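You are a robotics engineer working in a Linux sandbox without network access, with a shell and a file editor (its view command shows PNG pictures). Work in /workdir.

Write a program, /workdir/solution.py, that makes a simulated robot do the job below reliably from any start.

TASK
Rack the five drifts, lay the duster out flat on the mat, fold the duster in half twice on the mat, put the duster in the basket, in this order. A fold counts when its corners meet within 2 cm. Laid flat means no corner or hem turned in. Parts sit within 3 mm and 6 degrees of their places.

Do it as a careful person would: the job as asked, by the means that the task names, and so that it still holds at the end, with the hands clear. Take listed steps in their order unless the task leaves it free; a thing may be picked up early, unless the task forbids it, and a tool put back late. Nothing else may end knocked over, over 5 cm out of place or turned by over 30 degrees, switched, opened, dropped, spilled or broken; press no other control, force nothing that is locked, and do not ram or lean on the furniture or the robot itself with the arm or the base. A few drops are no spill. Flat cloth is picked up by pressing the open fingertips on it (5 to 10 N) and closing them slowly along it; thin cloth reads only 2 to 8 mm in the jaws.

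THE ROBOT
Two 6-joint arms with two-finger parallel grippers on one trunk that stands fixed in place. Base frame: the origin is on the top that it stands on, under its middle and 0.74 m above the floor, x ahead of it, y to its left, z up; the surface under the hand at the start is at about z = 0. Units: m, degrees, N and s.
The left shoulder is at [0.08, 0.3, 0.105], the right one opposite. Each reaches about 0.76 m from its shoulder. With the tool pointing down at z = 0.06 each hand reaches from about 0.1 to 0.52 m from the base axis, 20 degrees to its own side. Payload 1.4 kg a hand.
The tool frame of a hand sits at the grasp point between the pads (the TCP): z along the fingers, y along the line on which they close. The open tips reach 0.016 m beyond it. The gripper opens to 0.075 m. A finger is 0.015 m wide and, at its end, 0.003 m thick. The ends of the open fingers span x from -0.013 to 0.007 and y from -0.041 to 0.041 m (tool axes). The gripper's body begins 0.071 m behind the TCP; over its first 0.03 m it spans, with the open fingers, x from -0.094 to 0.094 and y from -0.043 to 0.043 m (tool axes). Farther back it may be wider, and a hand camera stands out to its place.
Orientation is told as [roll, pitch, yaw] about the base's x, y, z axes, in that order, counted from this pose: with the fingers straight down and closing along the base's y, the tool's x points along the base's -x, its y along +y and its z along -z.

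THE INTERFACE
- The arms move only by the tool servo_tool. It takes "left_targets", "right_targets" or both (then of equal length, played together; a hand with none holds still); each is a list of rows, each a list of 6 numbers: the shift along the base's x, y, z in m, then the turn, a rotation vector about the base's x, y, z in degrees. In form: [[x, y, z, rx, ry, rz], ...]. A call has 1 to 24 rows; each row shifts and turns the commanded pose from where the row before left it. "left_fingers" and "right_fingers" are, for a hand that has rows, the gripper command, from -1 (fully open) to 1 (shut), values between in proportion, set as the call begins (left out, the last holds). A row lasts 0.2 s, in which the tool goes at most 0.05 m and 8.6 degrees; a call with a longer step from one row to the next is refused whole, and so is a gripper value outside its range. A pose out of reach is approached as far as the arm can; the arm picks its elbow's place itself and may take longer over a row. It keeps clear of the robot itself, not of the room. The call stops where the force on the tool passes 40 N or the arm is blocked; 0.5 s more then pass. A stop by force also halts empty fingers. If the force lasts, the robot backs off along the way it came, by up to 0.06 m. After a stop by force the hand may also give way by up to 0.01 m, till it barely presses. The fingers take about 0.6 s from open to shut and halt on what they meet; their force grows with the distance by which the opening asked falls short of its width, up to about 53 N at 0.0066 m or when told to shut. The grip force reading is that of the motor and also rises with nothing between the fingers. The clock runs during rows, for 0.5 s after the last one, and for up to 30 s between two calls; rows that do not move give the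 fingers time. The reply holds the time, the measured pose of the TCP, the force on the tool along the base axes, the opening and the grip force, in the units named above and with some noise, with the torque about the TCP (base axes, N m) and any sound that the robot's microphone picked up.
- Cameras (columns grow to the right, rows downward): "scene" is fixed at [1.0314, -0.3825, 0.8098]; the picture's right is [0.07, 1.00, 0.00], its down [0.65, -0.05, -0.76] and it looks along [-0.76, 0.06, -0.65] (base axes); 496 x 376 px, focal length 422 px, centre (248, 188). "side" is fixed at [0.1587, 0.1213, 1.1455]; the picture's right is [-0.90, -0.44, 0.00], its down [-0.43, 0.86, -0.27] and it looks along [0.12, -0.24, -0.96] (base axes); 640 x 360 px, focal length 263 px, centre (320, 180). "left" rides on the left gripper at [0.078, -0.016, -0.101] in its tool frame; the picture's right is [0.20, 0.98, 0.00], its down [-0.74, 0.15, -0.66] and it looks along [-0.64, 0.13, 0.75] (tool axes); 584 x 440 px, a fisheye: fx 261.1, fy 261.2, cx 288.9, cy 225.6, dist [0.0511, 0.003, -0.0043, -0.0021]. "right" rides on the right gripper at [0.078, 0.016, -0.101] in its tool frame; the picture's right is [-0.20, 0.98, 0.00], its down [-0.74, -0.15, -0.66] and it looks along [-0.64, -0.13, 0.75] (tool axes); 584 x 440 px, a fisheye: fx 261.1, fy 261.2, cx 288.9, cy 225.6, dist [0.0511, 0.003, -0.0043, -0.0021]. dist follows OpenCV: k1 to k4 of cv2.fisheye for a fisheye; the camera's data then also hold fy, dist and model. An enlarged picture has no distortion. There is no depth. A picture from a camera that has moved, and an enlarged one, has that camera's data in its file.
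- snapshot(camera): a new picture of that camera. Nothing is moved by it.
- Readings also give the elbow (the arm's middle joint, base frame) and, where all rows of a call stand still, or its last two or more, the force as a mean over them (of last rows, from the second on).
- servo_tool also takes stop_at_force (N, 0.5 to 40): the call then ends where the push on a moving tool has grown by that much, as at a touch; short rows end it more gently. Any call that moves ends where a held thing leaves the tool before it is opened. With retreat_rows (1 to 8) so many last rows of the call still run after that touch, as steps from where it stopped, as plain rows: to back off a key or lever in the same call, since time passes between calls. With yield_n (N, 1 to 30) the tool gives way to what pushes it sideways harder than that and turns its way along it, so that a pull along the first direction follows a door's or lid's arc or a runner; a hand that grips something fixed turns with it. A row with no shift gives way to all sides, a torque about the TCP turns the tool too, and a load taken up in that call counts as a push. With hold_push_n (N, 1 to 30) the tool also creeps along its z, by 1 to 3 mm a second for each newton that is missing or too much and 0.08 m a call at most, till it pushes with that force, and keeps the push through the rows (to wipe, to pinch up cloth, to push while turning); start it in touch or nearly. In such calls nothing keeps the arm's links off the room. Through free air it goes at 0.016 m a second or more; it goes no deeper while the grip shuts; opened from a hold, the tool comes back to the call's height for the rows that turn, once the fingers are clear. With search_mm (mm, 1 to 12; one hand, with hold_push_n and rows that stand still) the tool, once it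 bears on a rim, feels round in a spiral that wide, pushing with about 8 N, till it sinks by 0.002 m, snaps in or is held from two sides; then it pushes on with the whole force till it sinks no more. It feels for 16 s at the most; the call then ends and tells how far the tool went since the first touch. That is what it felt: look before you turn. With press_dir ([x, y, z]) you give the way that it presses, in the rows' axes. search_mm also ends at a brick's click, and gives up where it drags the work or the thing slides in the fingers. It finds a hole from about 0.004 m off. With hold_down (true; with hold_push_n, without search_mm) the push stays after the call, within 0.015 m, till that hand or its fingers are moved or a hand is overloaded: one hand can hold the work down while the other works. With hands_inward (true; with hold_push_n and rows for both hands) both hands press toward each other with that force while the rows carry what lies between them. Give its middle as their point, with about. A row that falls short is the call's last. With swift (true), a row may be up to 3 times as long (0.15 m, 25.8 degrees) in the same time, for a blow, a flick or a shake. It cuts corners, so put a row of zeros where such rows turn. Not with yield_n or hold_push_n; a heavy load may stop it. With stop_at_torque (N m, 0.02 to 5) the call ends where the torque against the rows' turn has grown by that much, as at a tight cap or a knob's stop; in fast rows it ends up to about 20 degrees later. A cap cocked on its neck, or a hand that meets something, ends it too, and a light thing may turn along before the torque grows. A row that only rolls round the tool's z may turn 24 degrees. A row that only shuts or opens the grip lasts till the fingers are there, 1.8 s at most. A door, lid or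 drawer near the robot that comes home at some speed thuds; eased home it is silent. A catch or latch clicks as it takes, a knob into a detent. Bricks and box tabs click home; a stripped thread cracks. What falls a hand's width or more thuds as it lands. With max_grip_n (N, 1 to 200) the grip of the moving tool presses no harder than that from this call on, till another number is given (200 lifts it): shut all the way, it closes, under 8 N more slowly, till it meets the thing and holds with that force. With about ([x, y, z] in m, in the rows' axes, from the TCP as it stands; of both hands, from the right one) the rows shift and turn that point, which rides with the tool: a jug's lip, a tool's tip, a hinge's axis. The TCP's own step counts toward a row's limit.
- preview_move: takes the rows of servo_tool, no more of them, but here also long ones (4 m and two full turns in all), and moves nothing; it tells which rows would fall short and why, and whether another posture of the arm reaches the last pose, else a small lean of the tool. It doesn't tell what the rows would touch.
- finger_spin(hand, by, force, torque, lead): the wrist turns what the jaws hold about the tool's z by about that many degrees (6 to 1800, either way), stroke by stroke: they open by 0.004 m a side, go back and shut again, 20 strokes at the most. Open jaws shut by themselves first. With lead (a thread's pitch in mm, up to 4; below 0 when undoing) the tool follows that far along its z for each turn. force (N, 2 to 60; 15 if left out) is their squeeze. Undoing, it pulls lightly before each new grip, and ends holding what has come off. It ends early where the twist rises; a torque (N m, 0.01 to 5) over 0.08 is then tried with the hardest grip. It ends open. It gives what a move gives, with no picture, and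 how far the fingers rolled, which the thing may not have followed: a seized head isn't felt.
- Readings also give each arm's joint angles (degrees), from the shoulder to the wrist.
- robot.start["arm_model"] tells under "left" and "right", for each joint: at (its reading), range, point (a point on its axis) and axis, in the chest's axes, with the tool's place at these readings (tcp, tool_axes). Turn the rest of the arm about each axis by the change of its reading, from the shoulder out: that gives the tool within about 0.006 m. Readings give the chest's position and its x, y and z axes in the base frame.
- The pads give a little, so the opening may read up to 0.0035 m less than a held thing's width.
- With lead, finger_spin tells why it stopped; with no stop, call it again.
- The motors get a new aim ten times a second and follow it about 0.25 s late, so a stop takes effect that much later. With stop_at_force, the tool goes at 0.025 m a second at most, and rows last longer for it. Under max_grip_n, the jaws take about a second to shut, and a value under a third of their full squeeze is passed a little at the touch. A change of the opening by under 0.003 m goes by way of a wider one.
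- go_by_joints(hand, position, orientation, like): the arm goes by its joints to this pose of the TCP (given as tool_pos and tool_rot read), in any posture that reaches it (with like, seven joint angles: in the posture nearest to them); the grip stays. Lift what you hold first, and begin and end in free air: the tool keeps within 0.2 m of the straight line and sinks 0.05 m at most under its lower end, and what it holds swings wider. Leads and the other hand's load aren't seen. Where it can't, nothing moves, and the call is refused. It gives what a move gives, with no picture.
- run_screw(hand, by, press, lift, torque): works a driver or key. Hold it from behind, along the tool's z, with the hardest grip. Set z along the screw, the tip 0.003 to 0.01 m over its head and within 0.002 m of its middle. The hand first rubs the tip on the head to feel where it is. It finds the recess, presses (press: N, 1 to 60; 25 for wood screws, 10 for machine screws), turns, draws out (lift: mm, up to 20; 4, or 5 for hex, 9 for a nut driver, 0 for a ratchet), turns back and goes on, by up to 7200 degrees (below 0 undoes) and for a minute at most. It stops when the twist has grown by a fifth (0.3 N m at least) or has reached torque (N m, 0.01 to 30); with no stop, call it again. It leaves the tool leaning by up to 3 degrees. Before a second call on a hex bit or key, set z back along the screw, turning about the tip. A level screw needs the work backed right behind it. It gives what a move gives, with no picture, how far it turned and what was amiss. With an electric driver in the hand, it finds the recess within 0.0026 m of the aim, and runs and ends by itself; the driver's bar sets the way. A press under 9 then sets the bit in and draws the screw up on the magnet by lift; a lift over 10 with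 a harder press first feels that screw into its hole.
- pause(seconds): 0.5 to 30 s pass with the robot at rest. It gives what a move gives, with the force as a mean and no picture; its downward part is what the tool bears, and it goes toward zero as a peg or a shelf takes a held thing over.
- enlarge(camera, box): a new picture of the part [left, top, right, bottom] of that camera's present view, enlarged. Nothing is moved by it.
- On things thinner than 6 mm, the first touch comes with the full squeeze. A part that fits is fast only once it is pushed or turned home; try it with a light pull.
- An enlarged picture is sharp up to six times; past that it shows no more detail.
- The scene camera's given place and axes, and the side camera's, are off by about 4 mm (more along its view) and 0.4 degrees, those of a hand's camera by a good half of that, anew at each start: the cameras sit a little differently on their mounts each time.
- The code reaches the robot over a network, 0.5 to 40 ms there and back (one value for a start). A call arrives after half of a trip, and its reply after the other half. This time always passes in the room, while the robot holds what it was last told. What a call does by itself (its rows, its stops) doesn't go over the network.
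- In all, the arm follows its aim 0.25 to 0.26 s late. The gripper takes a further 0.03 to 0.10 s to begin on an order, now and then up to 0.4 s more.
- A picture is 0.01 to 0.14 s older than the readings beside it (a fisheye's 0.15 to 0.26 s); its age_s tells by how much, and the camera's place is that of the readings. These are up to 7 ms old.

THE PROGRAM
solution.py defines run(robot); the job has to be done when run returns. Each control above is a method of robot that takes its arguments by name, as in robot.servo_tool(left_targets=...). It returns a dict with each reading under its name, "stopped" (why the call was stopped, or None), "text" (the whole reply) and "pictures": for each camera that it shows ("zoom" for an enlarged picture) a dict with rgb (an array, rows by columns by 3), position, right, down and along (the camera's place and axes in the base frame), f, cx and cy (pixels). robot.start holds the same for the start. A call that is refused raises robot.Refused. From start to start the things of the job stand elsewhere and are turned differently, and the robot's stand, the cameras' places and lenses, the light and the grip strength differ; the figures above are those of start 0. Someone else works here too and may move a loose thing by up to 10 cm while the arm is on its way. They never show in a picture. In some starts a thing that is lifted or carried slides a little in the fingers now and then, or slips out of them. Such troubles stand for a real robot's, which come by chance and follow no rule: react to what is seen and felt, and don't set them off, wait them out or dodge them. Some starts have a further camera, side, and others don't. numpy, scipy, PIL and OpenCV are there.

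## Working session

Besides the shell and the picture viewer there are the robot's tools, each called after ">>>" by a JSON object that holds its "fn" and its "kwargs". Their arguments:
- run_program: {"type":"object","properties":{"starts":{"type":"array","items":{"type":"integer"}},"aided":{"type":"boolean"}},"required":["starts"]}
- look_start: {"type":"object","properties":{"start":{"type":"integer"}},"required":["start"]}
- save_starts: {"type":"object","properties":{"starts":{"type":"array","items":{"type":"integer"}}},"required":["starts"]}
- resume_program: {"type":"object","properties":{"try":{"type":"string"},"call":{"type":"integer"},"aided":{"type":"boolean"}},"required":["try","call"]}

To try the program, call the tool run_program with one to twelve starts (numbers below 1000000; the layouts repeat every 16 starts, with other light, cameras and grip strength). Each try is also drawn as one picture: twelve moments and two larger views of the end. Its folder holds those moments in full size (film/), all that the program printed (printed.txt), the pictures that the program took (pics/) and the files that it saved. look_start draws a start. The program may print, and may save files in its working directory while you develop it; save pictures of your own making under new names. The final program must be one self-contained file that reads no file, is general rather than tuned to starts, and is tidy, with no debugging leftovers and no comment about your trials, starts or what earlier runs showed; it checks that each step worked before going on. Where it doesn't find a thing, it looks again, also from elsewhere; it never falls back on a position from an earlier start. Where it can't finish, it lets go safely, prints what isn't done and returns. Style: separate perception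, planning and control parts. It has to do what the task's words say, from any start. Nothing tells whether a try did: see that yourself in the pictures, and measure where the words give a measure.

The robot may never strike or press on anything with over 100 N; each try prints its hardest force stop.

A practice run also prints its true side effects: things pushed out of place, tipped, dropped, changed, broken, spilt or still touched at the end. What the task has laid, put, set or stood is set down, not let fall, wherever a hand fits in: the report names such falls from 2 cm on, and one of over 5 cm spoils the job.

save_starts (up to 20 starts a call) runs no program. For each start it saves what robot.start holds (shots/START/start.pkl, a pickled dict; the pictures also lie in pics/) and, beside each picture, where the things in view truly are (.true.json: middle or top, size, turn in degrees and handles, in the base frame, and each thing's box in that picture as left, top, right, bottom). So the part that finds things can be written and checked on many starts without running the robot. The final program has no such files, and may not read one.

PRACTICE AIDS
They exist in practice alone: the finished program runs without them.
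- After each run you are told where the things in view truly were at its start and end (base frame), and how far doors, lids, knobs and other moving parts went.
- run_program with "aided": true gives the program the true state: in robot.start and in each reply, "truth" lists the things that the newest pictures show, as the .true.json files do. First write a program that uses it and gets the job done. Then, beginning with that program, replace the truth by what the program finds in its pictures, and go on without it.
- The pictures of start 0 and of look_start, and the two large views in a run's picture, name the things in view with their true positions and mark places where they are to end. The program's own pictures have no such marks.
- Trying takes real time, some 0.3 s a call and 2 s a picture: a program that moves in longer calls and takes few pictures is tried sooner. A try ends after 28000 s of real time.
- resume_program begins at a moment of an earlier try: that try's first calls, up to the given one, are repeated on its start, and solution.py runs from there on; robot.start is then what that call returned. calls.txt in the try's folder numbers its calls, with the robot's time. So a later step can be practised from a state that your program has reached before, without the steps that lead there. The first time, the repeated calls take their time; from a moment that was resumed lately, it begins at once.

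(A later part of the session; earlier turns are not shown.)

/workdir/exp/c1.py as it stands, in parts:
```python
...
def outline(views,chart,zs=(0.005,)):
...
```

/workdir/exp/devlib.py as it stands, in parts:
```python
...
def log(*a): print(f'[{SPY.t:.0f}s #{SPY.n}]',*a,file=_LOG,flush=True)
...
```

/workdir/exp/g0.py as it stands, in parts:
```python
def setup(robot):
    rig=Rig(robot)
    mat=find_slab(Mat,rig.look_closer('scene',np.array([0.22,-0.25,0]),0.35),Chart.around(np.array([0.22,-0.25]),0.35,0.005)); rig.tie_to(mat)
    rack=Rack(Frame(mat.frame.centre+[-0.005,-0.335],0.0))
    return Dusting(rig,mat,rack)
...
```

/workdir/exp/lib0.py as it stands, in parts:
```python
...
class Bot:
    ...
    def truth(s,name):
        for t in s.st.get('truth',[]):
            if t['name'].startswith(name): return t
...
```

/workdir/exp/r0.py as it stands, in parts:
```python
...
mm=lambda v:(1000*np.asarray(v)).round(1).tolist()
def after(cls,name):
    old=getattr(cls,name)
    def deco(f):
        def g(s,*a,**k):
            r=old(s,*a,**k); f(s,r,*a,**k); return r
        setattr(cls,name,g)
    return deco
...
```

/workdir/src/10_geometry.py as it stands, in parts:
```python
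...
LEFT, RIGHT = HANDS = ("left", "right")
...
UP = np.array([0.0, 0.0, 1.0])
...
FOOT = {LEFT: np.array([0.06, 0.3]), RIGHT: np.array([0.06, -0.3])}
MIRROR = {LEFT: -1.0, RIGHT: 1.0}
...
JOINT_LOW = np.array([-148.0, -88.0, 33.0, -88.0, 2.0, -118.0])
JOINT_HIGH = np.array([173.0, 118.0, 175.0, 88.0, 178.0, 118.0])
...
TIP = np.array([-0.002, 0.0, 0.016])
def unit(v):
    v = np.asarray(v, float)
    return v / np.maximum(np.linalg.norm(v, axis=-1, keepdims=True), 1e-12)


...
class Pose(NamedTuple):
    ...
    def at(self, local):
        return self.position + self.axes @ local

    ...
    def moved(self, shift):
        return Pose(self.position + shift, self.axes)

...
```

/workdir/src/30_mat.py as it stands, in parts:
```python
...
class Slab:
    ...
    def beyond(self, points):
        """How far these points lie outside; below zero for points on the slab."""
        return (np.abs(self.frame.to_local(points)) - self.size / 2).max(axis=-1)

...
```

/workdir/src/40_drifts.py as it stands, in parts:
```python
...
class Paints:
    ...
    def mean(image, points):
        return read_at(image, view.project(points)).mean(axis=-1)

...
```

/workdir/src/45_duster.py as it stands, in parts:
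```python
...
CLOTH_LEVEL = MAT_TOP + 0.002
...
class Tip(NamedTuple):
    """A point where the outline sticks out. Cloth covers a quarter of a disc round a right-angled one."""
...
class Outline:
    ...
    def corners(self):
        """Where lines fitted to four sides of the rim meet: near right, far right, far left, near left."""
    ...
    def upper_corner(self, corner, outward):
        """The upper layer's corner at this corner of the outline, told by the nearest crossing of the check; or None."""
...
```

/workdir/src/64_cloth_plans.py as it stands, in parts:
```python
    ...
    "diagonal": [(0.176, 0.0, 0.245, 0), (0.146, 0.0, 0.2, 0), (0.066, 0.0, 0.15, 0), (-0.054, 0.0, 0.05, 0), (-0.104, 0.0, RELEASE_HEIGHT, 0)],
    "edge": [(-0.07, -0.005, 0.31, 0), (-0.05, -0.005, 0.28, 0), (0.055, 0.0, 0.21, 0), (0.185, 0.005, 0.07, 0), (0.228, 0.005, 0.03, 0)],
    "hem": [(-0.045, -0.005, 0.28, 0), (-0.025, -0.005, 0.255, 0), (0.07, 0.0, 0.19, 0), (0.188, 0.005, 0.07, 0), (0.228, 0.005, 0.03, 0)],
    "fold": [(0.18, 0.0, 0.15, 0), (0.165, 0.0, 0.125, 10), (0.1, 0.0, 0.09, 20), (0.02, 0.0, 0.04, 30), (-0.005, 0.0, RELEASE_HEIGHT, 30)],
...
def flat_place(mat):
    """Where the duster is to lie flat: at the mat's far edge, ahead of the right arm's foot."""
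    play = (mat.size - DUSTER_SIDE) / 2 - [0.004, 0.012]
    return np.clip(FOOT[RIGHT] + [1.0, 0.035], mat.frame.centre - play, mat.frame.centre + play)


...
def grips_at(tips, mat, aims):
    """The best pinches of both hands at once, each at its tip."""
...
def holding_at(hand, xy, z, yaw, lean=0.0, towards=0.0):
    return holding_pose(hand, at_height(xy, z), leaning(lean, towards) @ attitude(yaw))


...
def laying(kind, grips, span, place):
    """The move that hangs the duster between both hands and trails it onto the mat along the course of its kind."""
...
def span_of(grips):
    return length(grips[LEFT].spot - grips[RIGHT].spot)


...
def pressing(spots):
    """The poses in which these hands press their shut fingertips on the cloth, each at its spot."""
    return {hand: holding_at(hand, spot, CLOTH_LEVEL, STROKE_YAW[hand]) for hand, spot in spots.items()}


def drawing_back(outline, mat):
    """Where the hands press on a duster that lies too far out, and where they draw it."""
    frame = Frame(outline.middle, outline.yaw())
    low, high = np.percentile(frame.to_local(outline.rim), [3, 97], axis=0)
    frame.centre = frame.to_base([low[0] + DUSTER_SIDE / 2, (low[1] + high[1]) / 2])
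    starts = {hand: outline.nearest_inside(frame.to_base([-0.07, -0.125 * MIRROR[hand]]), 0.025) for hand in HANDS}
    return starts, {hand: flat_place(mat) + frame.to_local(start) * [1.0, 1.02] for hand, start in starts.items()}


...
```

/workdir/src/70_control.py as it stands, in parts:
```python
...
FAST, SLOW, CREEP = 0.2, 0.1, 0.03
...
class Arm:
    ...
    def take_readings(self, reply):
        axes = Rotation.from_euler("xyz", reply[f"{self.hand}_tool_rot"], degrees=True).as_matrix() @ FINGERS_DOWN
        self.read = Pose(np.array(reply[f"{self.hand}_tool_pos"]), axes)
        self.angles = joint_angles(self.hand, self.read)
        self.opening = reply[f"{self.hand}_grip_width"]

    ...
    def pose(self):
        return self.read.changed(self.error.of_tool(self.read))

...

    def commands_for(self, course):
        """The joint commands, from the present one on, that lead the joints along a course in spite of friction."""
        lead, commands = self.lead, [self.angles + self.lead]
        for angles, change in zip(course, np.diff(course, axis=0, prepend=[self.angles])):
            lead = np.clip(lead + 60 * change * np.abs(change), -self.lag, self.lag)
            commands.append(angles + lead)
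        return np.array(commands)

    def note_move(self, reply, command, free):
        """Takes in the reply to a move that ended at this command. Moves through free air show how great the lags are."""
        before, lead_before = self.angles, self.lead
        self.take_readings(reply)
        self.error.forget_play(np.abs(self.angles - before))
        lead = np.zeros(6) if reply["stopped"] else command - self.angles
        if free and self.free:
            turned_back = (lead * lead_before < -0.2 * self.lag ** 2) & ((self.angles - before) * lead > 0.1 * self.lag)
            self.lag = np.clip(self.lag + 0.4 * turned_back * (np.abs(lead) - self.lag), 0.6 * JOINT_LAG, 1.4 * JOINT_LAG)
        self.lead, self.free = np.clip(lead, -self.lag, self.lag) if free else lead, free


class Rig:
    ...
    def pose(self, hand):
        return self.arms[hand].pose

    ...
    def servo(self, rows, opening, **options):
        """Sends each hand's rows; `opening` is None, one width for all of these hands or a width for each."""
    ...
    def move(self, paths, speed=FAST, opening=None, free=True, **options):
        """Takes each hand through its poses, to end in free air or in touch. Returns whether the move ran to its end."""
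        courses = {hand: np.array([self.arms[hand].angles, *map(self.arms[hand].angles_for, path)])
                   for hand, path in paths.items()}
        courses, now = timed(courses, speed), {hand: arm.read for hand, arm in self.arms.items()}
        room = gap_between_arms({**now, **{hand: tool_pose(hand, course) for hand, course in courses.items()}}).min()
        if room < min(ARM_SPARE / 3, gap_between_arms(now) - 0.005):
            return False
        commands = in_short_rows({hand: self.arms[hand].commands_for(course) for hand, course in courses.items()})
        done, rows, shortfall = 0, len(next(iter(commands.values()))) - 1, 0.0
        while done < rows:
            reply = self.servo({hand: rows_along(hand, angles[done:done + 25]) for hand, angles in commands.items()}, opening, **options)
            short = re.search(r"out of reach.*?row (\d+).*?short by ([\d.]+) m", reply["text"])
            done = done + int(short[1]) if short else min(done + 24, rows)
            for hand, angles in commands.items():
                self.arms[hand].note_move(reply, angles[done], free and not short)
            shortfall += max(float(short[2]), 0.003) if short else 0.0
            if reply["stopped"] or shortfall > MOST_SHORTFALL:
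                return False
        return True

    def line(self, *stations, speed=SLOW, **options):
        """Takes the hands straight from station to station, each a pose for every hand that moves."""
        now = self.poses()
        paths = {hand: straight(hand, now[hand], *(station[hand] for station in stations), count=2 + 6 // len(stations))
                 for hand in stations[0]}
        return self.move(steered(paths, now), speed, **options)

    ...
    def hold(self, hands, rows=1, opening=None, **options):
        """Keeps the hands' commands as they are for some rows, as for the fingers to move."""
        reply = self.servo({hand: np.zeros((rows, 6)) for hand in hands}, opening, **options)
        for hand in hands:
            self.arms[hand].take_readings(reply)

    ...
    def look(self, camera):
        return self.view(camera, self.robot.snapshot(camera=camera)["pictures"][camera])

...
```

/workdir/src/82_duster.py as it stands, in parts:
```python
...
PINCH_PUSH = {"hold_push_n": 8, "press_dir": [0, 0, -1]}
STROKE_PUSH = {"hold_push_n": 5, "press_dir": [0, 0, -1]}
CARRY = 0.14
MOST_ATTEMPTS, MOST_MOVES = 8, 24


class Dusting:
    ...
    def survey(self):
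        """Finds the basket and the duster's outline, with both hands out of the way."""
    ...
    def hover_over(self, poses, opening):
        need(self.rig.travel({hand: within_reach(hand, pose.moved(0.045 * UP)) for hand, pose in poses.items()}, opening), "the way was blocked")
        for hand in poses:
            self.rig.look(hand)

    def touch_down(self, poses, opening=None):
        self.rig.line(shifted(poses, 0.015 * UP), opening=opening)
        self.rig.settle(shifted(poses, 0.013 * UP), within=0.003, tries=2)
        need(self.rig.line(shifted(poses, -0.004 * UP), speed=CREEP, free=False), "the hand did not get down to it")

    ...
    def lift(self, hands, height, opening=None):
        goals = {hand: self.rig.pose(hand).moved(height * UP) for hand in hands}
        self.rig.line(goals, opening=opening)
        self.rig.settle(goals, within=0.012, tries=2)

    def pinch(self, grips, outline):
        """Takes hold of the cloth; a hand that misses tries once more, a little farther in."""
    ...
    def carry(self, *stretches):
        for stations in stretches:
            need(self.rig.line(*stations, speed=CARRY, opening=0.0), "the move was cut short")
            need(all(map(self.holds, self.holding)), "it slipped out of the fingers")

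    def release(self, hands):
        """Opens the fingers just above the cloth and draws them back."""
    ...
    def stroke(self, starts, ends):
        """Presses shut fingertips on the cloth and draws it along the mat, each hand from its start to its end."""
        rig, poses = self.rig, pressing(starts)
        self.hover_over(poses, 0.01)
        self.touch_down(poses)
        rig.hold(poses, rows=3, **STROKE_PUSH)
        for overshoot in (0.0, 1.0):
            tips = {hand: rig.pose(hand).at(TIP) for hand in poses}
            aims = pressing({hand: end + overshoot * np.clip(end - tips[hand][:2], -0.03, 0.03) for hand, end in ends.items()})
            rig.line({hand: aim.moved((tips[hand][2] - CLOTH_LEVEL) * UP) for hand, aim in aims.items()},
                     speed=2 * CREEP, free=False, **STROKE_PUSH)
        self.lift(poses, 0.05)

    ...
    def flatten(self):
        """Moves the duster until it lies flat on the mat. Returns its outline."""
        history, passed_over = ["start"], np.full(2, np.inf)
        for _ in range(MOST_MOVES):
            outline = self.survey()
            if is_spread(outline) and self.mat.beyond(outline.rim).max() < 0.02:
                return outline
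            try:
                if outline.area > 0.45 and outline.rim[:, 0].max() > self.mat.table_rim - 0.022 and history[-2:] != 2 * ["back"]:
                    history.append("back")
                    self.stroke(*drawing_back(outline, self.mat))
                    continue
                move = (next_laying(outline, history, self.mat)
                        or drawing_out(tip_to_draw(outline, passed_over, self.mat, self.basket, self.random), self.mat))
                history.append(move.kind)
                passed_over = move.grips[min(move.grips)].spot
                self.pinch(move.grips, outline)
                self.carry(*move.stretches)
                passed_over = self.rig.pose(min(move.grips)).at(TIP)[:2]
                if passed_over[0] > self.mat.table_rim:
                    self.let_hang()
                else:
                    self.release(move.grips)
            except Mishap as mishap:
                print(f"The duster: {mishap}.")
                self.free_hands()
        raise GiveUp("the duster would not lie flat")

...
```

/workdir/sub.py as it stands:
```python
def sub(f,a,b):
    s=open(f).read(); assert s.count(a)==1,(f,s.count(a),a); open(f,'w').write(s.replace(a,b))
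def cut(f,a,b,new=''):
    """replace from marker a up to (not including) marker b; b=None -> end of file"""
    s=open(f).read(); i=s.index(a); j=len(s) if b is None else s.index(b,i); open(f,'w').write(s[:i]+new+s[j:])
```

```bash
cd /workdir && ./show 3 520
```

```text
039_start74
[575s #8] STATE TRUE [[0.474, -0.397, -0.128], [0.299, -0.424, 0.004], [0.282, -0.121, 0.004], [0.49, -0.102, -0.11]] 0.61 0.013
[575s #8]   area 0.59 [189.0, 319.5]  open 0.61 [([306.7, -419.6], 0.3), ([473.2, -403.1], 0.29), ([470.2, -101.6], 0.28), ([284.2, -119.6], 0.33)]
[602s #23] STROKED {'left': ([362.2, -136.1], [-156.9, -1.3], [1.8, -4.6]), 'right': ([380.2, -385.1], [-175.2, -6.9], [16.1, -2.8])}
[610s #29] STATE TRUE [[0.464, -0.418, 0.001], [0.191, -0.417, 0.004], [0.142, -0.142, 0.004], [0.449, -0.105, 0.004]] 0.9 0.024
[610s #29]   area 0.93 [312.1, 317.4]  open 0.9 [([185.2, -287.6], 0.45), ([212.2, -430.1], 0.36), ([468.7, -410.6], 0.3), ([452.2, -101.6], 0.27), ([147.7, -136.1], 0.34
[610s #31] SPREAD False
[610s #31] MOVED hem True {'left': ([393.8, -124.6], -87, 25, 0.055, 29), 'right': ([393.6, -398.1], -87, 0, 0.055, 24)}
[630s #41]   shut {'left': (0.0027, 12.9), 'right': (0.0023, 44.8)}
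[644s #51] STATE TRUE [[0.469, -0.378, -0.125], [0.297, -0.444, 0.007], [0.261, -0.137, 0.004], [0.517, -0.115, -0.011]] 0.72 0.04
[644s #51]   area 0.62 [213.6, 315.4]  open 0.72 [([269.2, -233.6], 0.45), ([303.7, -442.1], 0.28), ([471.7, -418.1], 0.28), ([473.2, -127.1], 0.3), ([264.7, -136.1], 0.3
[652s #58] STATE TRUE [[0.47, -0.406, -0.126], [0.297, -0.443, 0.007], [0.263, -0.138, 0.004], [0.479, -0.109, -0.1]] 0.66 0.015
[652s #58]   area 0.64 [211.3, 316.9]  open 0.66 [([306.7, -440.6], 0.3), ([473.2, -421.1], 0.28), ([471.7, -112.1], 0.27), ([267.7, -134.6], 0.33)]
[677s #72] STROKED {'left': ([347.2, -152.6], [-141.8, 15.6], [0.7, -5.9]), 'right': ([375.7, -401.6], [-169.9, 8.9], [15.0, -2.4])}
[684s #78] STATE TRUE [[0.468, -0.421, 0.001], [0.192, -0.419, 0.004], [0.147, -0.146, 0.004], [0.455, -0.109, 0.002]] 0.88 0.024
[684s #78]   area 0.92 [311.5, 319.5]  open 0.88 [([201.7, -425.6], 0.34), ([473.2, -413.6], 0.29), ([458.2, -107.6], 0.29), ([152.2, -140.6], 0.33)]
[684s #80] SPREAD False
```

View /workdir/my/m.png

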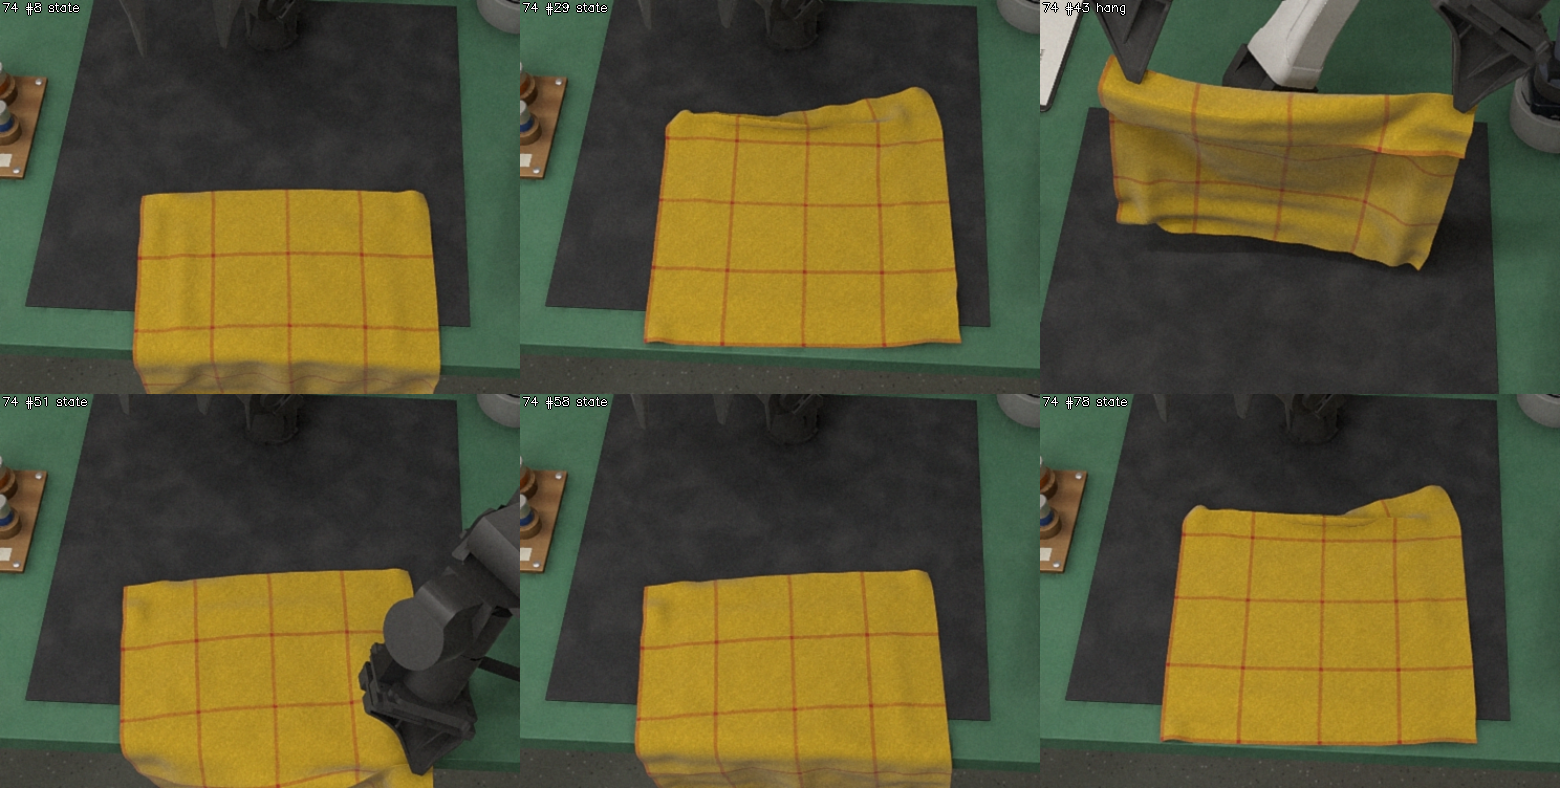

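```bash
cd /workdir; grep " press " runs/039_start74/log.txt; sed -n 14,26p runs/039_start74/calls.txt | cut -c1-300; sed -n 100,239p src/30_mat.py
```

```text
[592s #19]   press {'left': ([360.6, -135.5, 8.6], 6.0), 'right': ([377.9, -385.1, 3.2], 8.3)}
[620s #38]   press {'left': ([391.8, -123.0, 8.3], 6.3), 'right': ([391.7, -396.6, 4.8], 9.6)}
[666s #68]   press {'left': ([345.3, -151.0, 7.6], 8.5), 'right': ([376.4, -401.9, 4.1], 8.2)}
14 15.1 s servo_tool
15 15.1 s snapshot
16 15.2 s enlarge
17 16.6 s servo_tool
18 16.6 s snapshot
19 17.7 s servo_tool
20 18.9 s servo_tool
21 20.0 s servo_tool
22 21.7 s servo_tool
23 22.6 s servo_tool
24 24.2 s servo_tool
25 26.3 s servo_tool
26 26.3 s snapshot
        return tuple(map(np.concatenate, zip(marks, self.bore_marks(view))))

    def bore_marks(self, view):
        """Marks like those of the edge, where the dark bores of the empty tubes meet their bright lips."""
        empty = np.repeat(np.flatnonzero(~self.filled), 20)
        normals = heading(18.0 * np.arange(len(empty)))
        points = at_height(self.socket(empty) + column(self.BORES[empty]) * normals, self.BORE_TOP)
        offsets, outward = np.arange(-0.004, 0.004, 0.0002), at_height(normals, 0.0)
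        rgb, shown = view.look_up(points[:, None] + column(offsets) * outward[:, None])
        rise = ndimage.gaussian_filter1d(np.log(rgb[..., 0] + 5.0), 2.5, axis=1, order=1)
        offset, strength = peak_offsets(rise * is_wood(rgb), offsets)
        sight = view.position - points
        good = (strength > 0.03) & shown.all(axis=1) & (dot(sight, outward) < 0.8 * sight[:, 2])
        return view.project(points + column(offset) * outward)[good], points[good], normals[good]


def rectangle_rim(frame, size, count=24):
    """Points along a rectangle's sides, and the outward normals there."""
    corners = frame.corners(size)
    sides = np.roll(corners, -1, axis=0) - corners
    share = column(np.linspace(0.04, 0.96, count))
    return (corners[:, None] + share * sides[:, None]).reshape(-1, 2), np.repeat(-across(unit(sides)), count, axis=0)


def edge_gaps(origin, rays, points, normals):
    """How far outside the edges through `points` these rays pass."""
    return dot(meet_level(origin, rays, points[:, 2:]) - points[:, :2], normals)


def rough_frame(views, slab, chart):
    """Where within the chart these pictures show a rectangle like the slab on the table, or None."""
    sights = [view.look_up(at_height(chart.places(), z)) for view in views for z in (0.0, slab.top)]
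    bare = np.any([shown & is_table(rgb) for rgb, shown in sights], axis=0)
    evidence = np.where(bare, -1.0, np.any([shown & slab.has_colour(rgb) for rgb, shown in sights], axis=0))
    window = Chart.around(np.zeros(2), length(slab.size) / 2 + 6 * chart.cell, chart.cell).places()
    candidates = []
    for yaw in range(-90, 90, 5):
        beyond = type(slab)(Frame(np.zeros(2), yaw)).beyond(window) / chart.cell
        inner, outer = np.abs(beyond + 2.4) < 2.4, np.abs(beyond - 2.4) < 2.4
        _, top, _, pixel = cv2.minMaxLoc(mean_over(evidence, inner) - mean_over(evidence, outer))
        candidates.append((top, Frame(chart.place(pixel), float(yaw))))
    top, frame = max(candidates, key=lambda candidate: candidate[0])
    return frame if top > 0.7 else None


def find_slab(kind, view, chart):
    """The slab of this kind as the picture shows it within the chart, or None."""
    frame = rough_frame([view], kind(None), chart)
    if frame is None:
        return None
    slabs = [kind(Frame(frame.centre, wrap(frame.yaw + quarter, kind.period))) for quarter in range(0, kind.period, 90)]
    support = [slab.fit_to(view, 5 * chart.cell) for slab in slabs]
    return slabs[np.argmax(support)] if max(support) >= 20 else None


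def find_basket(views, mat):
    frame = rough_frame(views, Basket(None), Chart.around(mat.frame.centre + [0.04, 0.42], 0.3, 0.004))
    return frame and Basket(frame)


def tie(view, slab, pivot, guess, spread):
    """Corrects a view's pose by the edges of a slab.

    The correction is a step about `pivot`, expected to be `guess` with the covariance `spread`.
    Returns the step found and its covariance.
    """
    as_read = copy.copy(view)
    root = np.linalg.cholesky(spread)
    x, doubt = np.zeros(6), np.eye(6)
    rounds = ((0.045, 5.0), (0.014, 2.0), (FINE_SEARCH, 1.0))
    for search, scale in rounds[0 if np.diag(spread)[3:].max() > 1.0 else 1:]:
        view.position, view.axes = as_read.camera_after(guess + root @ x, pivot)
        pixels, points, normals = slab.edge_marks(view, search)
        if len(pixels) < 8:
            x, doubt = np.zeros(6), np.eye(6)
            break
        rays = view.rays(pixels) @ view.axes
        along, outward = (view.project(points + at_height(0.001 * way, 0.0)) - view.project(points)
                          for way in (across(normals), normals))
        weight = 2000 * np.minimum(np.abs(dot(outward, across(unit(along)))), 1.0)

        def misfit(x):
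            position, axes = as_read.camera_after(guess + root @ x, pivot)
            gaps = weight * edge_gaps(position, rays @ axes.T, points, normals)
            return np.append(np.sign(gaps) * scale * np.sqrt(np.log1p((gaps / scale) ** 2)), x)

        fit = least_squares(misfit, x, method="lm", max_nfev=150)
        x, doubt = fit.x, np.linalg.inv(0.25 * fit.jac.T @ fit.jac + 0.75 * np.eye(6))
    view.position, view.axes = as_read.camera_after(guess + root @ x, pivot)
    return guess + root @ x, root @ doubt @ root.T


class ArmError:
    """A Kalman filter for the difference between an arm's readings and its true pose.

    Its values: the play of each joint, the offset of each joint, the sag of three joints,
    the shift of the foot, and the shift and turn of the hand's camera on its mount.
    """
    DOUBT = np.array([0.25, 0.25, 0.25, 0.3, 0.4, 0.3] + [1.0, 1.3, 1.3, 3.0, 3.0, 3.0] + [3.0, 3.0, 1.0]
                     + [0.01] * 3 + [0.002] * 3 + [0.25] * 3)

    def __init__(self, hand):
        self.hand = hand
        self.values = np.zeros(len(self.DOUBT))
        self.spread = np.diag(self.DOUBT ** 2)

    def effects(self, read):
        """The step of the tool's camera for a unit of each value, as columns."""
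        angles = joint_angles(self.hand, read)
        joints = jacobian(self.hand, angles)
        points = np.array(arm_shape(self.hand, angles)[0])
        load, shoulder, elbow = length(np.array([(points[3] + read.position) / 2, *points[:2]])[:, :2] - FOOT[self.hand])
        sag = joints[:, 1:4] * [load - shoulder, load - elbow, np.sin(np.radians(angles[1:4].sum()))]
        return np.hstack([joints, joints, sag, np.eye(6, 3), np.kron(np.eye(2), read.axes)])

    def of_tool(self, read):
        """The step from a tool pose as it is read to the true one."""
        return self.effects(read)[:, :-6] @ self.values[:-6]

    def forget_play(self, travel):
        """Accounts for the joints having moved by `travel`."""
        kept = np.append(np.exp(-travel / 4.0), np.ones(len(self.DOUBT) - 6))
        self.values *= kept
        self.spread = np.outer(kept, kept) * self.spread + np.diag((1 - kept ** 2) * self.DOUBT ** 2)

    def loosen(self):
        """Accounts for the pictures being tied to another slab from now on."""
        self.spread = self.spread + np.diag((0.4 * self.DOUBT) ** 2)

    def learn(self, view, read, slab):
        """Corrects a view of the hand's camera, and learns from the correction."""
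        effects = self.effects(read)
        guess, spread = effects @ self.values, effects @ self.spread @ effects.T
        if slab is None:
            view.position, view.axes = view.camera_after(guess, read.position)
            return
        step, left_over = tie(view, slab, read.position, guess, spread)
        gain = self.spread @ effects.T @ np.linalg.inv(spread)
        self.values = self.values + gain @ (step - guess)
        self.spread = self.spread - gain @ (spread - left_over) @ gain.T
```

```bash
cd /workdir && python3 - <<'F'
from sub import *
f='src/64_cloth_plans.py'
sub(f,"[-0.07, -0.125 * MIRROR[hand]]), 0.025)","[-0.108, -0.13 * MIRROR[hand]]), 0.023)")
sub(f,'''- [0.004, 0.012]
    return np.clip(FOOT[RIGHT] + [1.0, 0.035],''','''- [0.0, 0.002]
    return np.clip(FOOT[RIGHT] + [1.0, 0.02],''')
sub(f,"(0.185, 0.005, 0.07, 0), (0.228, 0.005, 0.03, 0)","(0.185, 0.015, 0.07, 0), (0.226, 0.02, 0.03, 0)")
sub(f,"(0.188, 0.005, 0.07, 0), (0.228, 0.005, 0.03, 0)","(0.185, 0.015, 0.07, 0), (0.218, 0.02, 0.03, 0)")
f='src/70_control.py'
cut(f,"    def commands_for(","    def note_move",'''    def commands_for(self, course, loaded):
        """The joint commands, from the present one on, that lead the joints along a course in spite of friction.

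        A loaded arm also keeps the lead that its load takes.
        """
        lead, commands = np.clip(self.lead, -self.lag, self.lag), [self.angles + self.lead]
        load = loaded * (self.lead - lead)
        for angles, change in zip(course, np.diff(course, axis=0, prepend=[self.angles])):
            lead = np.clip(lead + 60 * change * np.abs(change), -self.lag, self.lag)
            commands.append(np.clip(angles + lead + load, JOINT_LOW, JOINT_HIGH - 1))
        return np.array(commands)

''')
sub(f,"commands_for(course) for",'commands_for(course, "hold_push_n" in options) for')
f='src/82_duster.py'
cut(f,"        for overshoot in (0.0, 1.0):","        self.lift(poses, 0.05)",'''        aims = pressing({hand: end + WRIST_GIVE * unit(end - starts[hand]) for hand, end in ends.items()})
        for _ in range(3):
            rig.line({hand: aim.moved((rig.pose(hand).at(TIP)[2] - CLOTH_LEVEL) * UP) for hand, aim in aims.items()},
                     speed=2 * CREEP, free=False, **STROKE_PUSH)
''')
sub(f,"CARRY = 0.14\n","CARRY = 0.14\nWRIST_GIVE = 0.012\n")
F
cat >> exp/k0.py <<'F'
@after(Rig,'line')
def _(s,r,*a,**k):
    if 'hold_push_n' in k: log('  drag',r,{h:(mm(s.pose(h).at(TIP)),SPY.last[h+'_wrist_force'],s.arms[h].angles.round().tolist(),s.arms[h].lead.round().tolist()) for h in a[0]})
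F
./mk r0 g0 k0 n1
```

```text
(no output)
```

>>> {"fn": "resume_program", "kwargs": {"try": "036_start74", "call": 391, "aided": true}}

```text
start 74: the program ran to its end; ended at 612 s after 32 calls; force stops 0; side effects: none; picture: runs/040_start74/film.png
truly, at the start (base frame, m): red bearing drift middle [0.448, -0.59, 0.025], turned -13.0 degrees; purple bearing drift middle [0.331, -0.599, 0.025], turned 35.0 degrees; blue bearing drift middle [0.282, -0.725, 0.025], turned -172.0 degrees; green bearing drift middle [0.322, -0.54, 0.025], turned 99.0 degrees; orange bearing drift middle [0.421, -0.654, 0.025], turned 47.0 degrees; duster middle [0.21, -0.313, 0.023], its own corners [[0.149, -0.327, 0.005], [0.118, -0.255, 0.009], [0.226, -0.354, 0.048], [0.298, -0.379, 0.004]], 23% lying open; mat top [0.22, -0.3, 0.003], turned 90.0 degrees; cloth basket top [0.304, 0.116, 0.004], turned 77.0 degrees; basket middle [0.304, 0.116, 0.02], turned 77.0 degrees; clipboard middle [-0.105, -0.72, 0.009], turned 176.0 degrees
truly, at the end (base frame, m): red bearing drift middle [0.227, -0.683, 0.033], turned -38.0 degrees; purple bearing drift middle [0.227, -0.635, 0.033], turned 20.0 degrees; blue bearing drift middle [0.227, -0.587, 0.033], turned -172.0 degrees; green bearing drift middle [0.175, -0.663, 0.033], turned 69.0 degrees; orange bearing drift middle [0.175, -0.607, 0.033], turned 14.0 degrees; duster middle [0.314, -0.32, 0.004], its own corners [[0.421, -0.507, 0.004], [0.116, -0.423, 0.009], [0.201, -0.137, 0.004], [0.496, -0.208, -0.021]], 96% lying open; mat top [0.22, -0.3, 0.003], turned 90.0 degrees; cloth basket top [0.304, 0.116, 0.004], turned 77.0 degrees; basket middle [0.304, 0.116, 0.02], turned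 77.0 degrees
CRASH AttributeError("'NoneType' object has no attribute 'grips'") [('run', 2157), ('main', 2267)]
real 39 cpu 5
```

```bash
cd /workdir && ./show 3 520 | grep -v drag; grep drag runs/040*/log.txt
```

```text
040_start74
[575s #8] STATE TRUE [[0.474, -0.397, -0.128], [0.299, -0.424, 0.004], [0.282, -0.121, 0.004], [0.49, -0.102, -0.11]] 0.61 0.013
[575s #8]   area 0.59 [189.0, 319.5]  open 0.61 [([306.7, -419.6], 0.3), ([473.2, -403.1], 0.29), ([473.2, -104.6], 0.28), ([284.2, -119.6], 0.33)]
[604s #24] STROKED {'left': ([323.2, -134.6], [-152.6, -13.3], [-8.4, -12.7]), 'right': ([342.7, -392.6], [-171.6, -19.3], [-19.0, 4.8])}
[611s #30] STATE TRUE [[0.421, -0.507, 0.004], [0.116, -0.423, 0.009], [0.201, -0.137, 0.004], [0.496, -0.208, -0.021]] 0.96 0.016
[611s #30]   area 0.99 [319.2, 326.4]  open 0.96 [([116.2, -419.6], 0.28), ([422.2, -503.6], 0.32), ([473.2, -197.6], 0.34), ([206.2, -133.1], 0.28)]
[611s #32] SPREAD False
[611s #32] Traceback (most recent call last):
  File "solution.py", line 2157, in run
    try: main(Spy(robot))
         ~~~~^^^^^^^^^^^^
  File "solution.py", line 2267, in main
    m=laying_by_hem(o,D.mat); D.pinch(m.grips,o); D.carry(m.stretches[0]); keep('hang',[D.rig.look_closer('scene',at_height(flat_place(D.mat)+[-0.05,0.0],0.17),0.22)],**e
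                                      ^^^^^^^
AttributeError: 'NoneType' object has no attribute 'grips'

[611s #32] SAY CRASH AttributeError("'NoneType' object has no attribute 'grips'") [('run', 2157), ('main', 2267)]
[596s #20]   drag True {'left': ([183.8, -157.5, 7.4], [2.8, 5.7, 3.2], [72.0, 50.0, 54.0, 72.0, 92.0, 64.0], [2.0, 3.0, -3.0, 6.0, -4.0, 1.0]), 'right': ([197.4, -430.3, 8.5], [7.3, -0.7, 7.8], [-45.0, -15.0, 139.0, 52.0, 81.0, -82.0], [-2.0, 1.0, 3.0, 6.0, 3.0, 0.0])}
[598s #21]   drag True {'left': ([165.1, -158.1, 7.4], [4.7, 4.4, 7.7], [73.0, 51.0, 53.0, 74.0, 90.0, 64.0], [2.0, 3.0, -4.0, 8.0, -5.0, 1.0]), 'right': ([147.4, -410.8, 8.6], [5.6, -1.0, 8.5], [-47.0, -14.0, 141.0, 60.0, 87.0, -82.0], [-1.0, 2.0, 2.0, 5.0, 2.0, 2.0])}
[600s #22]   drag True {'left': ([161.1, -156.9, 7.3], [4.0, 2.6, 2.6], [73.0, 52.0, 53.0, 75.0, 89.0, 64.0], [2.0, 3.0, -4.0, 10.0, -5.0, -1.0]), 'right': ([151.4, -407.4, 9.7], [0.6, -0.6, -0.1], [-46.0, -13.0, 140.0, 61.0, 86.0, -80.0], [-1.0, -1.0, -1.0, 1.0, -1.0, 1.0])}
```

View /workdir/my/m.png

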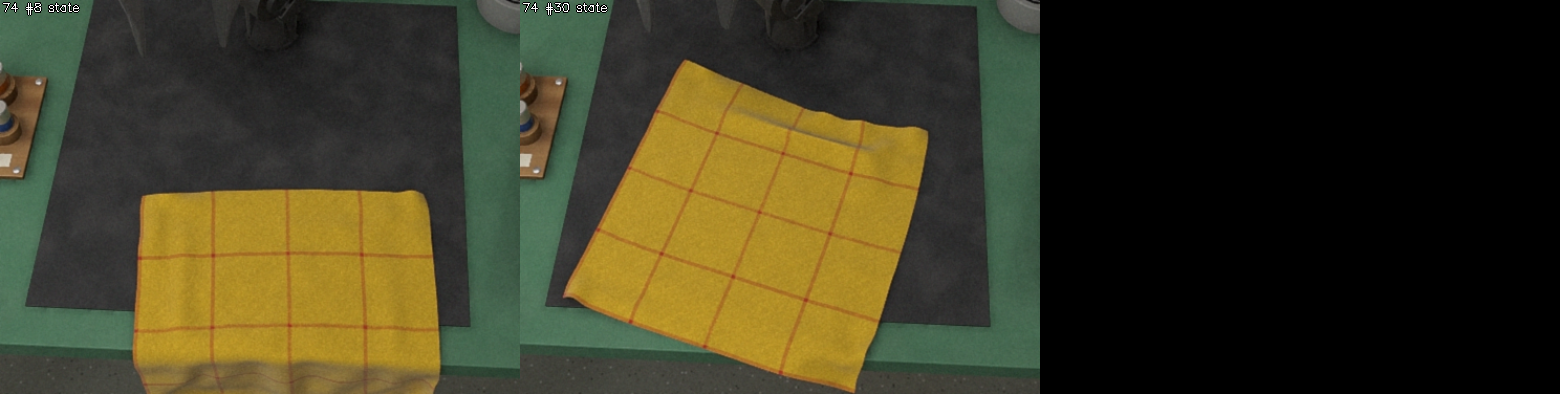

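```bash
cd /workdir && python3 - <<'F'
from sub import *
f='src/64_cloth_plans.py'
sub(f,"[-0.108, -0.13 * MIRROR[hand]]), 0.023)","[-0.11, -0.122 * MIRROR[hand]]), 0.03)")
sub(f," * [1.0, 1.02]","")
f='src/82_duster.py'
cut(f,"        aims = pressing({hand: end + WRIST","        self.lift(poses, 0.05)",'''        for share in (0.25, 0.5, 0.8, 1.0):
            aims = pressing({hand: start + share * (ends[hand] - start + WRIST_GIVE * unit(ends[hand] - start)) for hand, start in starts.items()})
            rig.line({hand: aim.moved((rig.pose(hand).at(TIP)[2] - CLOTH_LEVEL) * UP) for hand, aim in aims.items()},
                     speed=2 * CREEP, free=False, **STROKE_PUSH)
''')
F
./mk r0 g0 k0 n1
```

```text
(no output)
```

>>> {"fn": "resume_program", "kwargs": {"try": "036_start74", "call": 391, "aided": true}}

```text
start 74: the program ran to its end; ended at 693 s after 86 calls; force stops 0; side effects: none; picture: runs/041_start74/film.png
truly, at the start (base frame, m): red bearing drift middle [0.448, -0.59, 0.025], turned -13.0 degrees; purple bearing drift middle [0.331, -0.599, 0.025], turned 35.0 degrees; blue bearing drift middle [0.282, -0.725, 0.025], turned -172.0 degrees; green bearing drift middle [0.322, -0.54, 0.025], turned 99.0 degrees; orange bearing drift middle [0.421, -0.654, 0.025], turned 47.0 degrees; duster middle [0.21, -0.313, 0.023], its own corners [[0.149, -0.327, 0.005], [0.118, -0.255, 0.009], [0.226, -0.354, 0.048], [0.298, -0.379, 0.004]], 23% lying open; mat top [0.22, -0.3, 0.003], turned 90.0 degrees; cloth basket top [0.304, 0.116, 0.004], turned 77.0 degrees; basket middle [0.304, 0.116, 0.02], turned 77.0 degrees; clipboard middle [-0.105, -0.72, 0.009], turned 176.0 degrees
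truly, at the end (base frame, m): red bearing drift middle [0.227, -0.683, 0.033], turned -38.0 degrees; purple bearing drift middle [0.227, -0.635, 0.033], turned 20.0 degrees; blue bearing drift middle [0.227, -0.587, 0.033], turned -172.0 degrees; green bearing drift middle [0.175, -0.663, 0.033], turned 69.0 degrees; orange bearing drift middle [0.175, -0.607, 0.033], turned 14.0 degrees; duster middle [0.334, -0.334, 0.002], its own corners [[0.421, -0.534, 0.001], [0.127, -0.415, 0.004], [0.253, -0.135, 0.004], [0.491, -0.249, -0.06]], 95% lying open; mat top [0.22, -0.3, 0.003], turned 90.0 degrees; cloth basket top [0.304, 0.116, 0.004], turned 77.0 degrees; basket middle [0.304, 0.116, 0.02], turned 77.0 degrees
real 142 cpu 14
```

```bash
cd /workdir && ./show 3 520 | grep -v drag; grep drag runs/041*/log.txt | cut -c1-290 | head -4
```

```text
041_start74
[575s #8] STATE TRUE [[0.474, -0.397, -0.128], [0.299, -0.424, 0.004], [0.282, -0.121, 0.004], [0.49, -0.102, -0.11]] 0.61 0.013
[575s #8]   area 0.6 [189.0, 319.5]  open 0.61 [([309.7, -421.1], 0.3), ([473.2, -403.1], 0.29), ([470.2, -101.6], 0.28), ([284.2, -119.6], 0.33)]
[604s #25] STROKED {'left': ([323.2, -142.1], [-153.3, -15.9], [-6.6, -0.6]), 'right': ([339.7, -385.1], [-171.1, -16.5], [-8.0, 4.2])}
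[612s #31] STATE TRUE [[0.446, -0.455, 0.001], [0.129, -0.424, 0.004], [0.159, -0.125, 0.004], [0.468, -0.142, 0.012]] 0.98 0.018
[612s #31]   area 1.03 [316.8, 323.9]  open 0.98 [([134.2, -421.1], 0.32), ([449.2, -449.6], 0.31), ([471.7, -140.6], 0.27), ([165.7, -119.6], 0.32)]
[612s #33] SPREAD True
[612s #33] MOVED hem True {'left': ([392.0, -153.1], -94, 35, 0.055, 39), 'right': ([393.8, -426.6], -94, 0, 0.055, 27)}
[633s #44]   shut {'left': (0.002, 51.5), 'right': (0.0027, 5.2)}
[647s #54] STATE TRUE [[0.46, -0.383, -0.107], [0.267, -0.396, 0.004], [0.297, -0.105, 0.004], [0.518, -0.089, -0.023]] 0.71 0.051
[647s #54]   area 0.6 [201.8, 311.7]  open 0.71 [([272.2, -392.6], 0.28), ([471.7, -403.1], 0.26), ([473.2, -115.1], 0.33), ([420.7, -91.1], 0.42), ([297.7, -100.1], 0.31
[656s #61] STATE TRUE [[0.474, -0.413, -0.106], [0.267, -0.395, 0.004], [0.297, -0.105, 0.004], [0.483, -0.115, -0.129]] 0.64 0.018
[656s #61]   area 0.62 [202.0, 315.3]  open 0.64 [([275.2, -392.6], 0.3), ([471.7, -407.6], 0.27), ([473.2, -97.1], 0.29), ([297.7, -101.6], 0.35)]
[684s #78] STROKED {'left': ([336.7, -119.6], [-168.0, -38.9], [-1.2, -1.4]), 'right': ([317.2, -362.6], [-147.8, -39.7], [-10.3, 1.4])}
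[692s #84] STATE TRUE [[0.421, -0.534, 0.001], [0.127, -0.415, 0.004], [0.253, -0.135, 0.004], [0.491, -0.249, -0.06]] 0.95 0.012
[692s #84]   area 0.96 [320.6, 322.0]  open 0.95 [([131.2, -413.6], 0.3), ([425.2, -527.6], 0.31), ([473.2, -418.1], 0.44), ([473.2, -215.6], 0.34), ([257.2, -131.6], 0.3
[692s #86] SPREAD False
[593s #20]   drag True {'left': ([298.8, -155.3, 6.3], [-0.7, 6.4, 3.0], [60.0, 57.0, 42.0, 70.0, 90.0, 51.0], [1.0, 3.0, -5.0, 6.0, -0.0, 1.0]), 'right': ([328.1, -390.3, 7.7], [5.8, 2.6, 6.0], [-14.0, 1.0, 126.0, 40.0, 90.0, -49.0], [-1.0, -0.0, 2.0, 4.0, 0.0, -1.0])}
[596s #21]   drag True {'left': ([260.7, -155.1, 7.8], [6.8, -3.8, 7.5], [64.0, 52.0, 51.0, 68.0, 92.0, 55.0], [2.0, 0.0, -2.0, 8.0, -4.0, 1.0]), 'right': ([270.8, -399.4, 8.0], [6.7, 0.9, 6.6], [-19.0, -9.0, 136.0, 42.0, 90.0, -54.0], [-1.0, 0.0, 2.0, 9.0, 2.0, -1.0])}
[598s #22]   drag True {'left': ([191.9, -150.2, 6.9], [3.6, 4.7, 6.6], [70.0, 56.0, 44.0, 80.0, 90.0, 60.0], [2.0, 3.0, -5.0, 7.0, -4.0, 1.0]), 'right': ([192.5, -398.7, 7.7], [7.5, -0.3, 7.0], [-28.0, -21.0, 144.0, 51.0, 91.0, -62.0], [-1.0, -1.0, 1.0, 9.0, 2.0, -0.0])}
[600s #23]   drag True {'left': ([161.5, -158.2, 8.2], [6.8, -1.5, 8.0], [74.0, 54.0, 48.0, 77.0, 90.0, 64.0], [2.0, 1.0, -3.0, 5.0, -5.0, 1.0]), 'right': ([158.4, -396.8, 10.9], [3.4, -0.4, 4.0], [-48.0, -9.0, 137.0, 63.0, 81.0, -83.0], [-1.0, 0.0, 0.0, 7.0, 2.0, -1.0])}
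```

View /workdir/my/m.png

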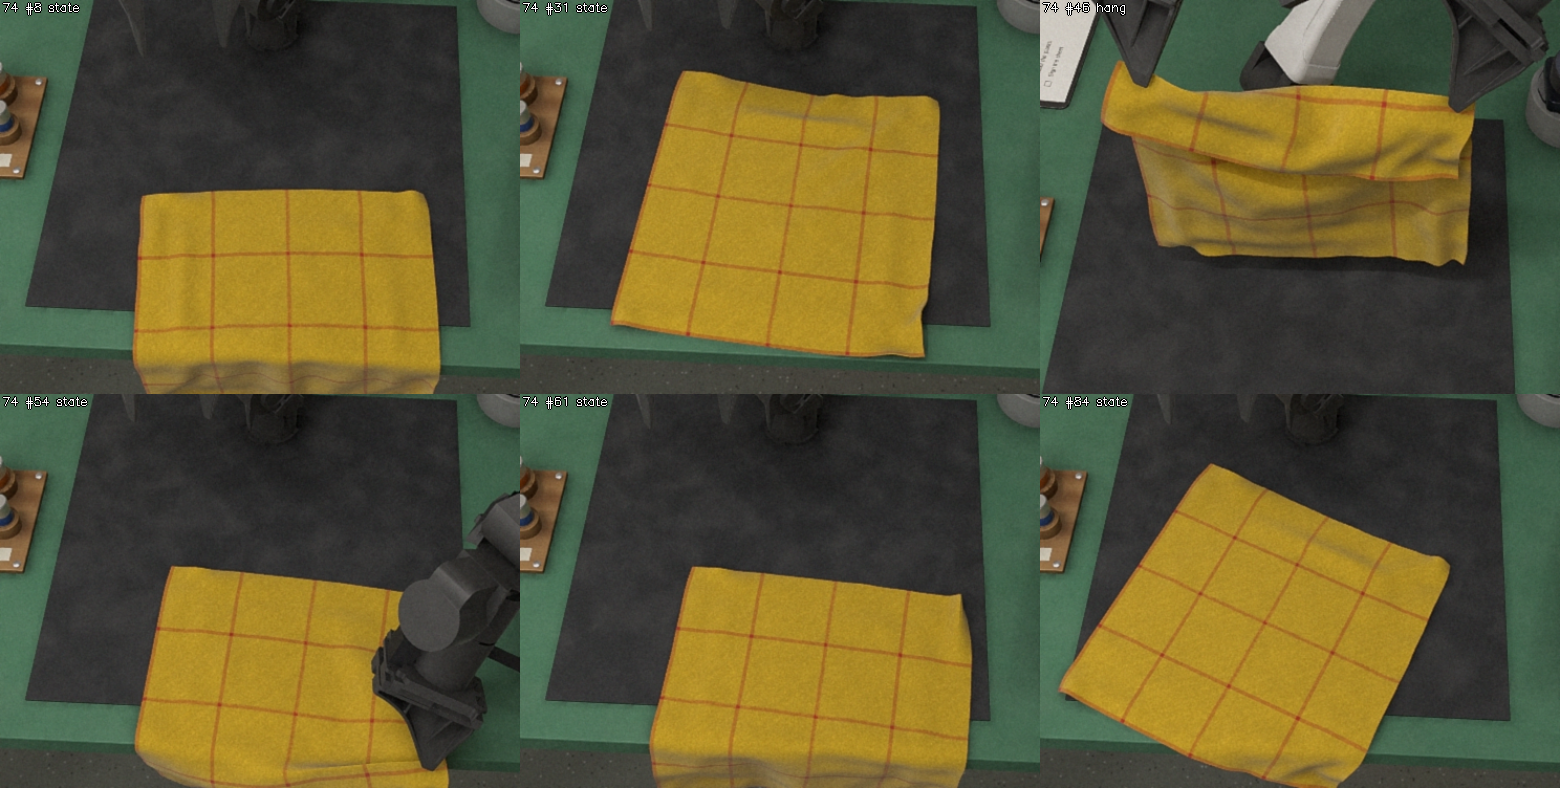

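```bash
cd /workdir && grep "drag\| press " runs/041*/log.txt | cut -c1-290 | tail -5
```

```text
[671s #72]   press {'left': ([336.6, -120.3, 10.3], 3.7), 'right': ([314.0, -362.2, 5.0], 8.8)}
[673s #73]   drag True {'left': ([294.6, -137.2, 8.7], [-1.9, 4.3, 0.4], [59.0, 53.0, 50.0, 68.0, 89.0, 50.0], [0.0, 3.0, -5.0, 6.0, 1.0, 1.0]), 'right': ([308.4, -367.5, 7.1], [5.4, 2.8, 6.0], [-11.0, -4.0, 131.0, 41.0, 89.0, -45.0], [-1.0, -0.0, 3.0, 2.0, 2.0, -2.0])}
[676s #74]   drag True {'left': ([277.2, -139.6, 9.3], [7.0, -3.5, 5.9], [62.0, 49.0, 56.0, 66.0, 94.0, 55.0], [2.0, 1.0, -3.0, 9.0, -5.0, 1.0]), 'right': ([264.5, -387.2, 7.2], [6.6, 2.0, 6.5], [-18.0, -12.0, 138.0, 42.0, 89.0, -52.0], [-1.0, -0.0, 2.0, 8.0, 4.0, -1.0])}
[678s #75]   drag True {'left': ([182.6, -147.4, 8.2], [2.3, 7.3, 3.7], [70.0, 54.0, 49.0, 78.0, 88.0, 62.0], [2.0, 4.0, -8.0, 9.0, -3.0, 0.0]), 'right': ([186.4, -401.2, 7.3], [5.8, 0.4, 4.9], [-28.0, -22.0, 145.0, 51.0, 92.0, -62.0], [-1.0, -1.0, 2.0, 8.0, 2.0, -1.0])}
[680s #76]   drag True {'left': ([166.2, -157.7, 8.8], [4.0, 5.5, 5.1], [73.0, 54.0, 48.0, 78.0, 91.0, 65.0], [2.0, 5.0, -9.0, 9.0, -3.0, 1.0]), 'right': ([161.7, -402.5, 8.5], [5.3, 0.6, 7.2], [-39.0, -12.0, 140.0, 59.0, 88.0, -73.0], [-1.0, 1.0, 1.0, 7.0, 1.0, -1.0])}
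```

```bash
cd /workdir && python3 - <<'F'
from sub import *
f='src/82_duster.py'
sub(f,"rig.hold(poses, rows=3, **STROKE_PUSH)","rig.hold(poses, rows=6, **STROKE_PUSH)")
sub(f,'{"hold_push_n": 5,','{"hold_push_n": 6,')
sub(f,'''outline.rim[:, 0].max() > self.mat.table_rim - 0.022 and history[-2:] != 2 * ["back"]''','''self.mat.beyond(outline.rim).max() > 0.018 and history[-4:] != 4 * ["back"] and {"edge", "hem"} & set(history[-4:])''')
F
cat > exp/n1.py <<'F'
def main(robot):
    D=setup(robot); rig=D.rig; o=D.survey()
    c=o.corners(); log(c)
    r,l=c[:2].mean(0)-[0.008,0],c[2:].mean(0)-[0.008,0]
    grips=grips_at({LEFT:Tip(l,unit(r-l)),RIGHT:Tip(r,unit(l-r))},D.mat,{LEFT:-90,RIGHT:-90})
    m=laying('fold',grips,span_of(grips),flat_place(D.mat)); D.pinch(m.grips,o); D.carry(*m.stretches); D.release(HANDS)
    for hand,out in ((RIGHT,45),(RIGHT,-45)):
        o=D.survey(); c=o.corners(); u=[o.upper_corner(c[1],-45),o.upper_corner(c[2],45)]; log('CORN',mm(c),[x and mm(x.point) for x in u])
        up=u[out>0]; P={hand:holding_at(hand,up.point+0.05*up.inward,CLOTH_LEVEL,-90 if out>0 else 0)}
        D.hover_over(P,0.01); D.touch_down(P); rig.hold(P,rows=6,**STROKE_PUSH)
        p0=rig.pose(hand).at(TIP); rig.look('scene'); c0=np.array(SPY.truth['duster']['own_corners'])
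        for i in range(9):
            r=rig.servo({hand:[[0.006,0,0,0,0,0]]},None); rig.arms[hand].take_readings(r); rig.look('scene')
            log(i,'read',mm(rig.pose(hand).at(TIP)-p0),r[hand+'_wrist_force'],np.round(1000*(np.array(SPY.truth['duster']['own_corners'])-c0)[:,:2]).astype(int).tolist())
            if rig.pose(hand).at(TIP)[0]-p0[0]>0.024: break
        r=rig.servo({hand:[[rig.pose(hand).at(TIP)[0]-p0[0]-0.006*(i+1)-0.005,0,0,0,0,0]]},None); rig.arms[hand].take_readings(r)
        D.lift(P,0.04); rig.look('scene'); log('after',np.round(1000*(np.array(SPY.truth['duster']['own_corners'])-c0)[:,:2]).astype(int).tolist())
    D.survey()
F
./mk r0 g0 k0 n1
```

```text
(no output)
```

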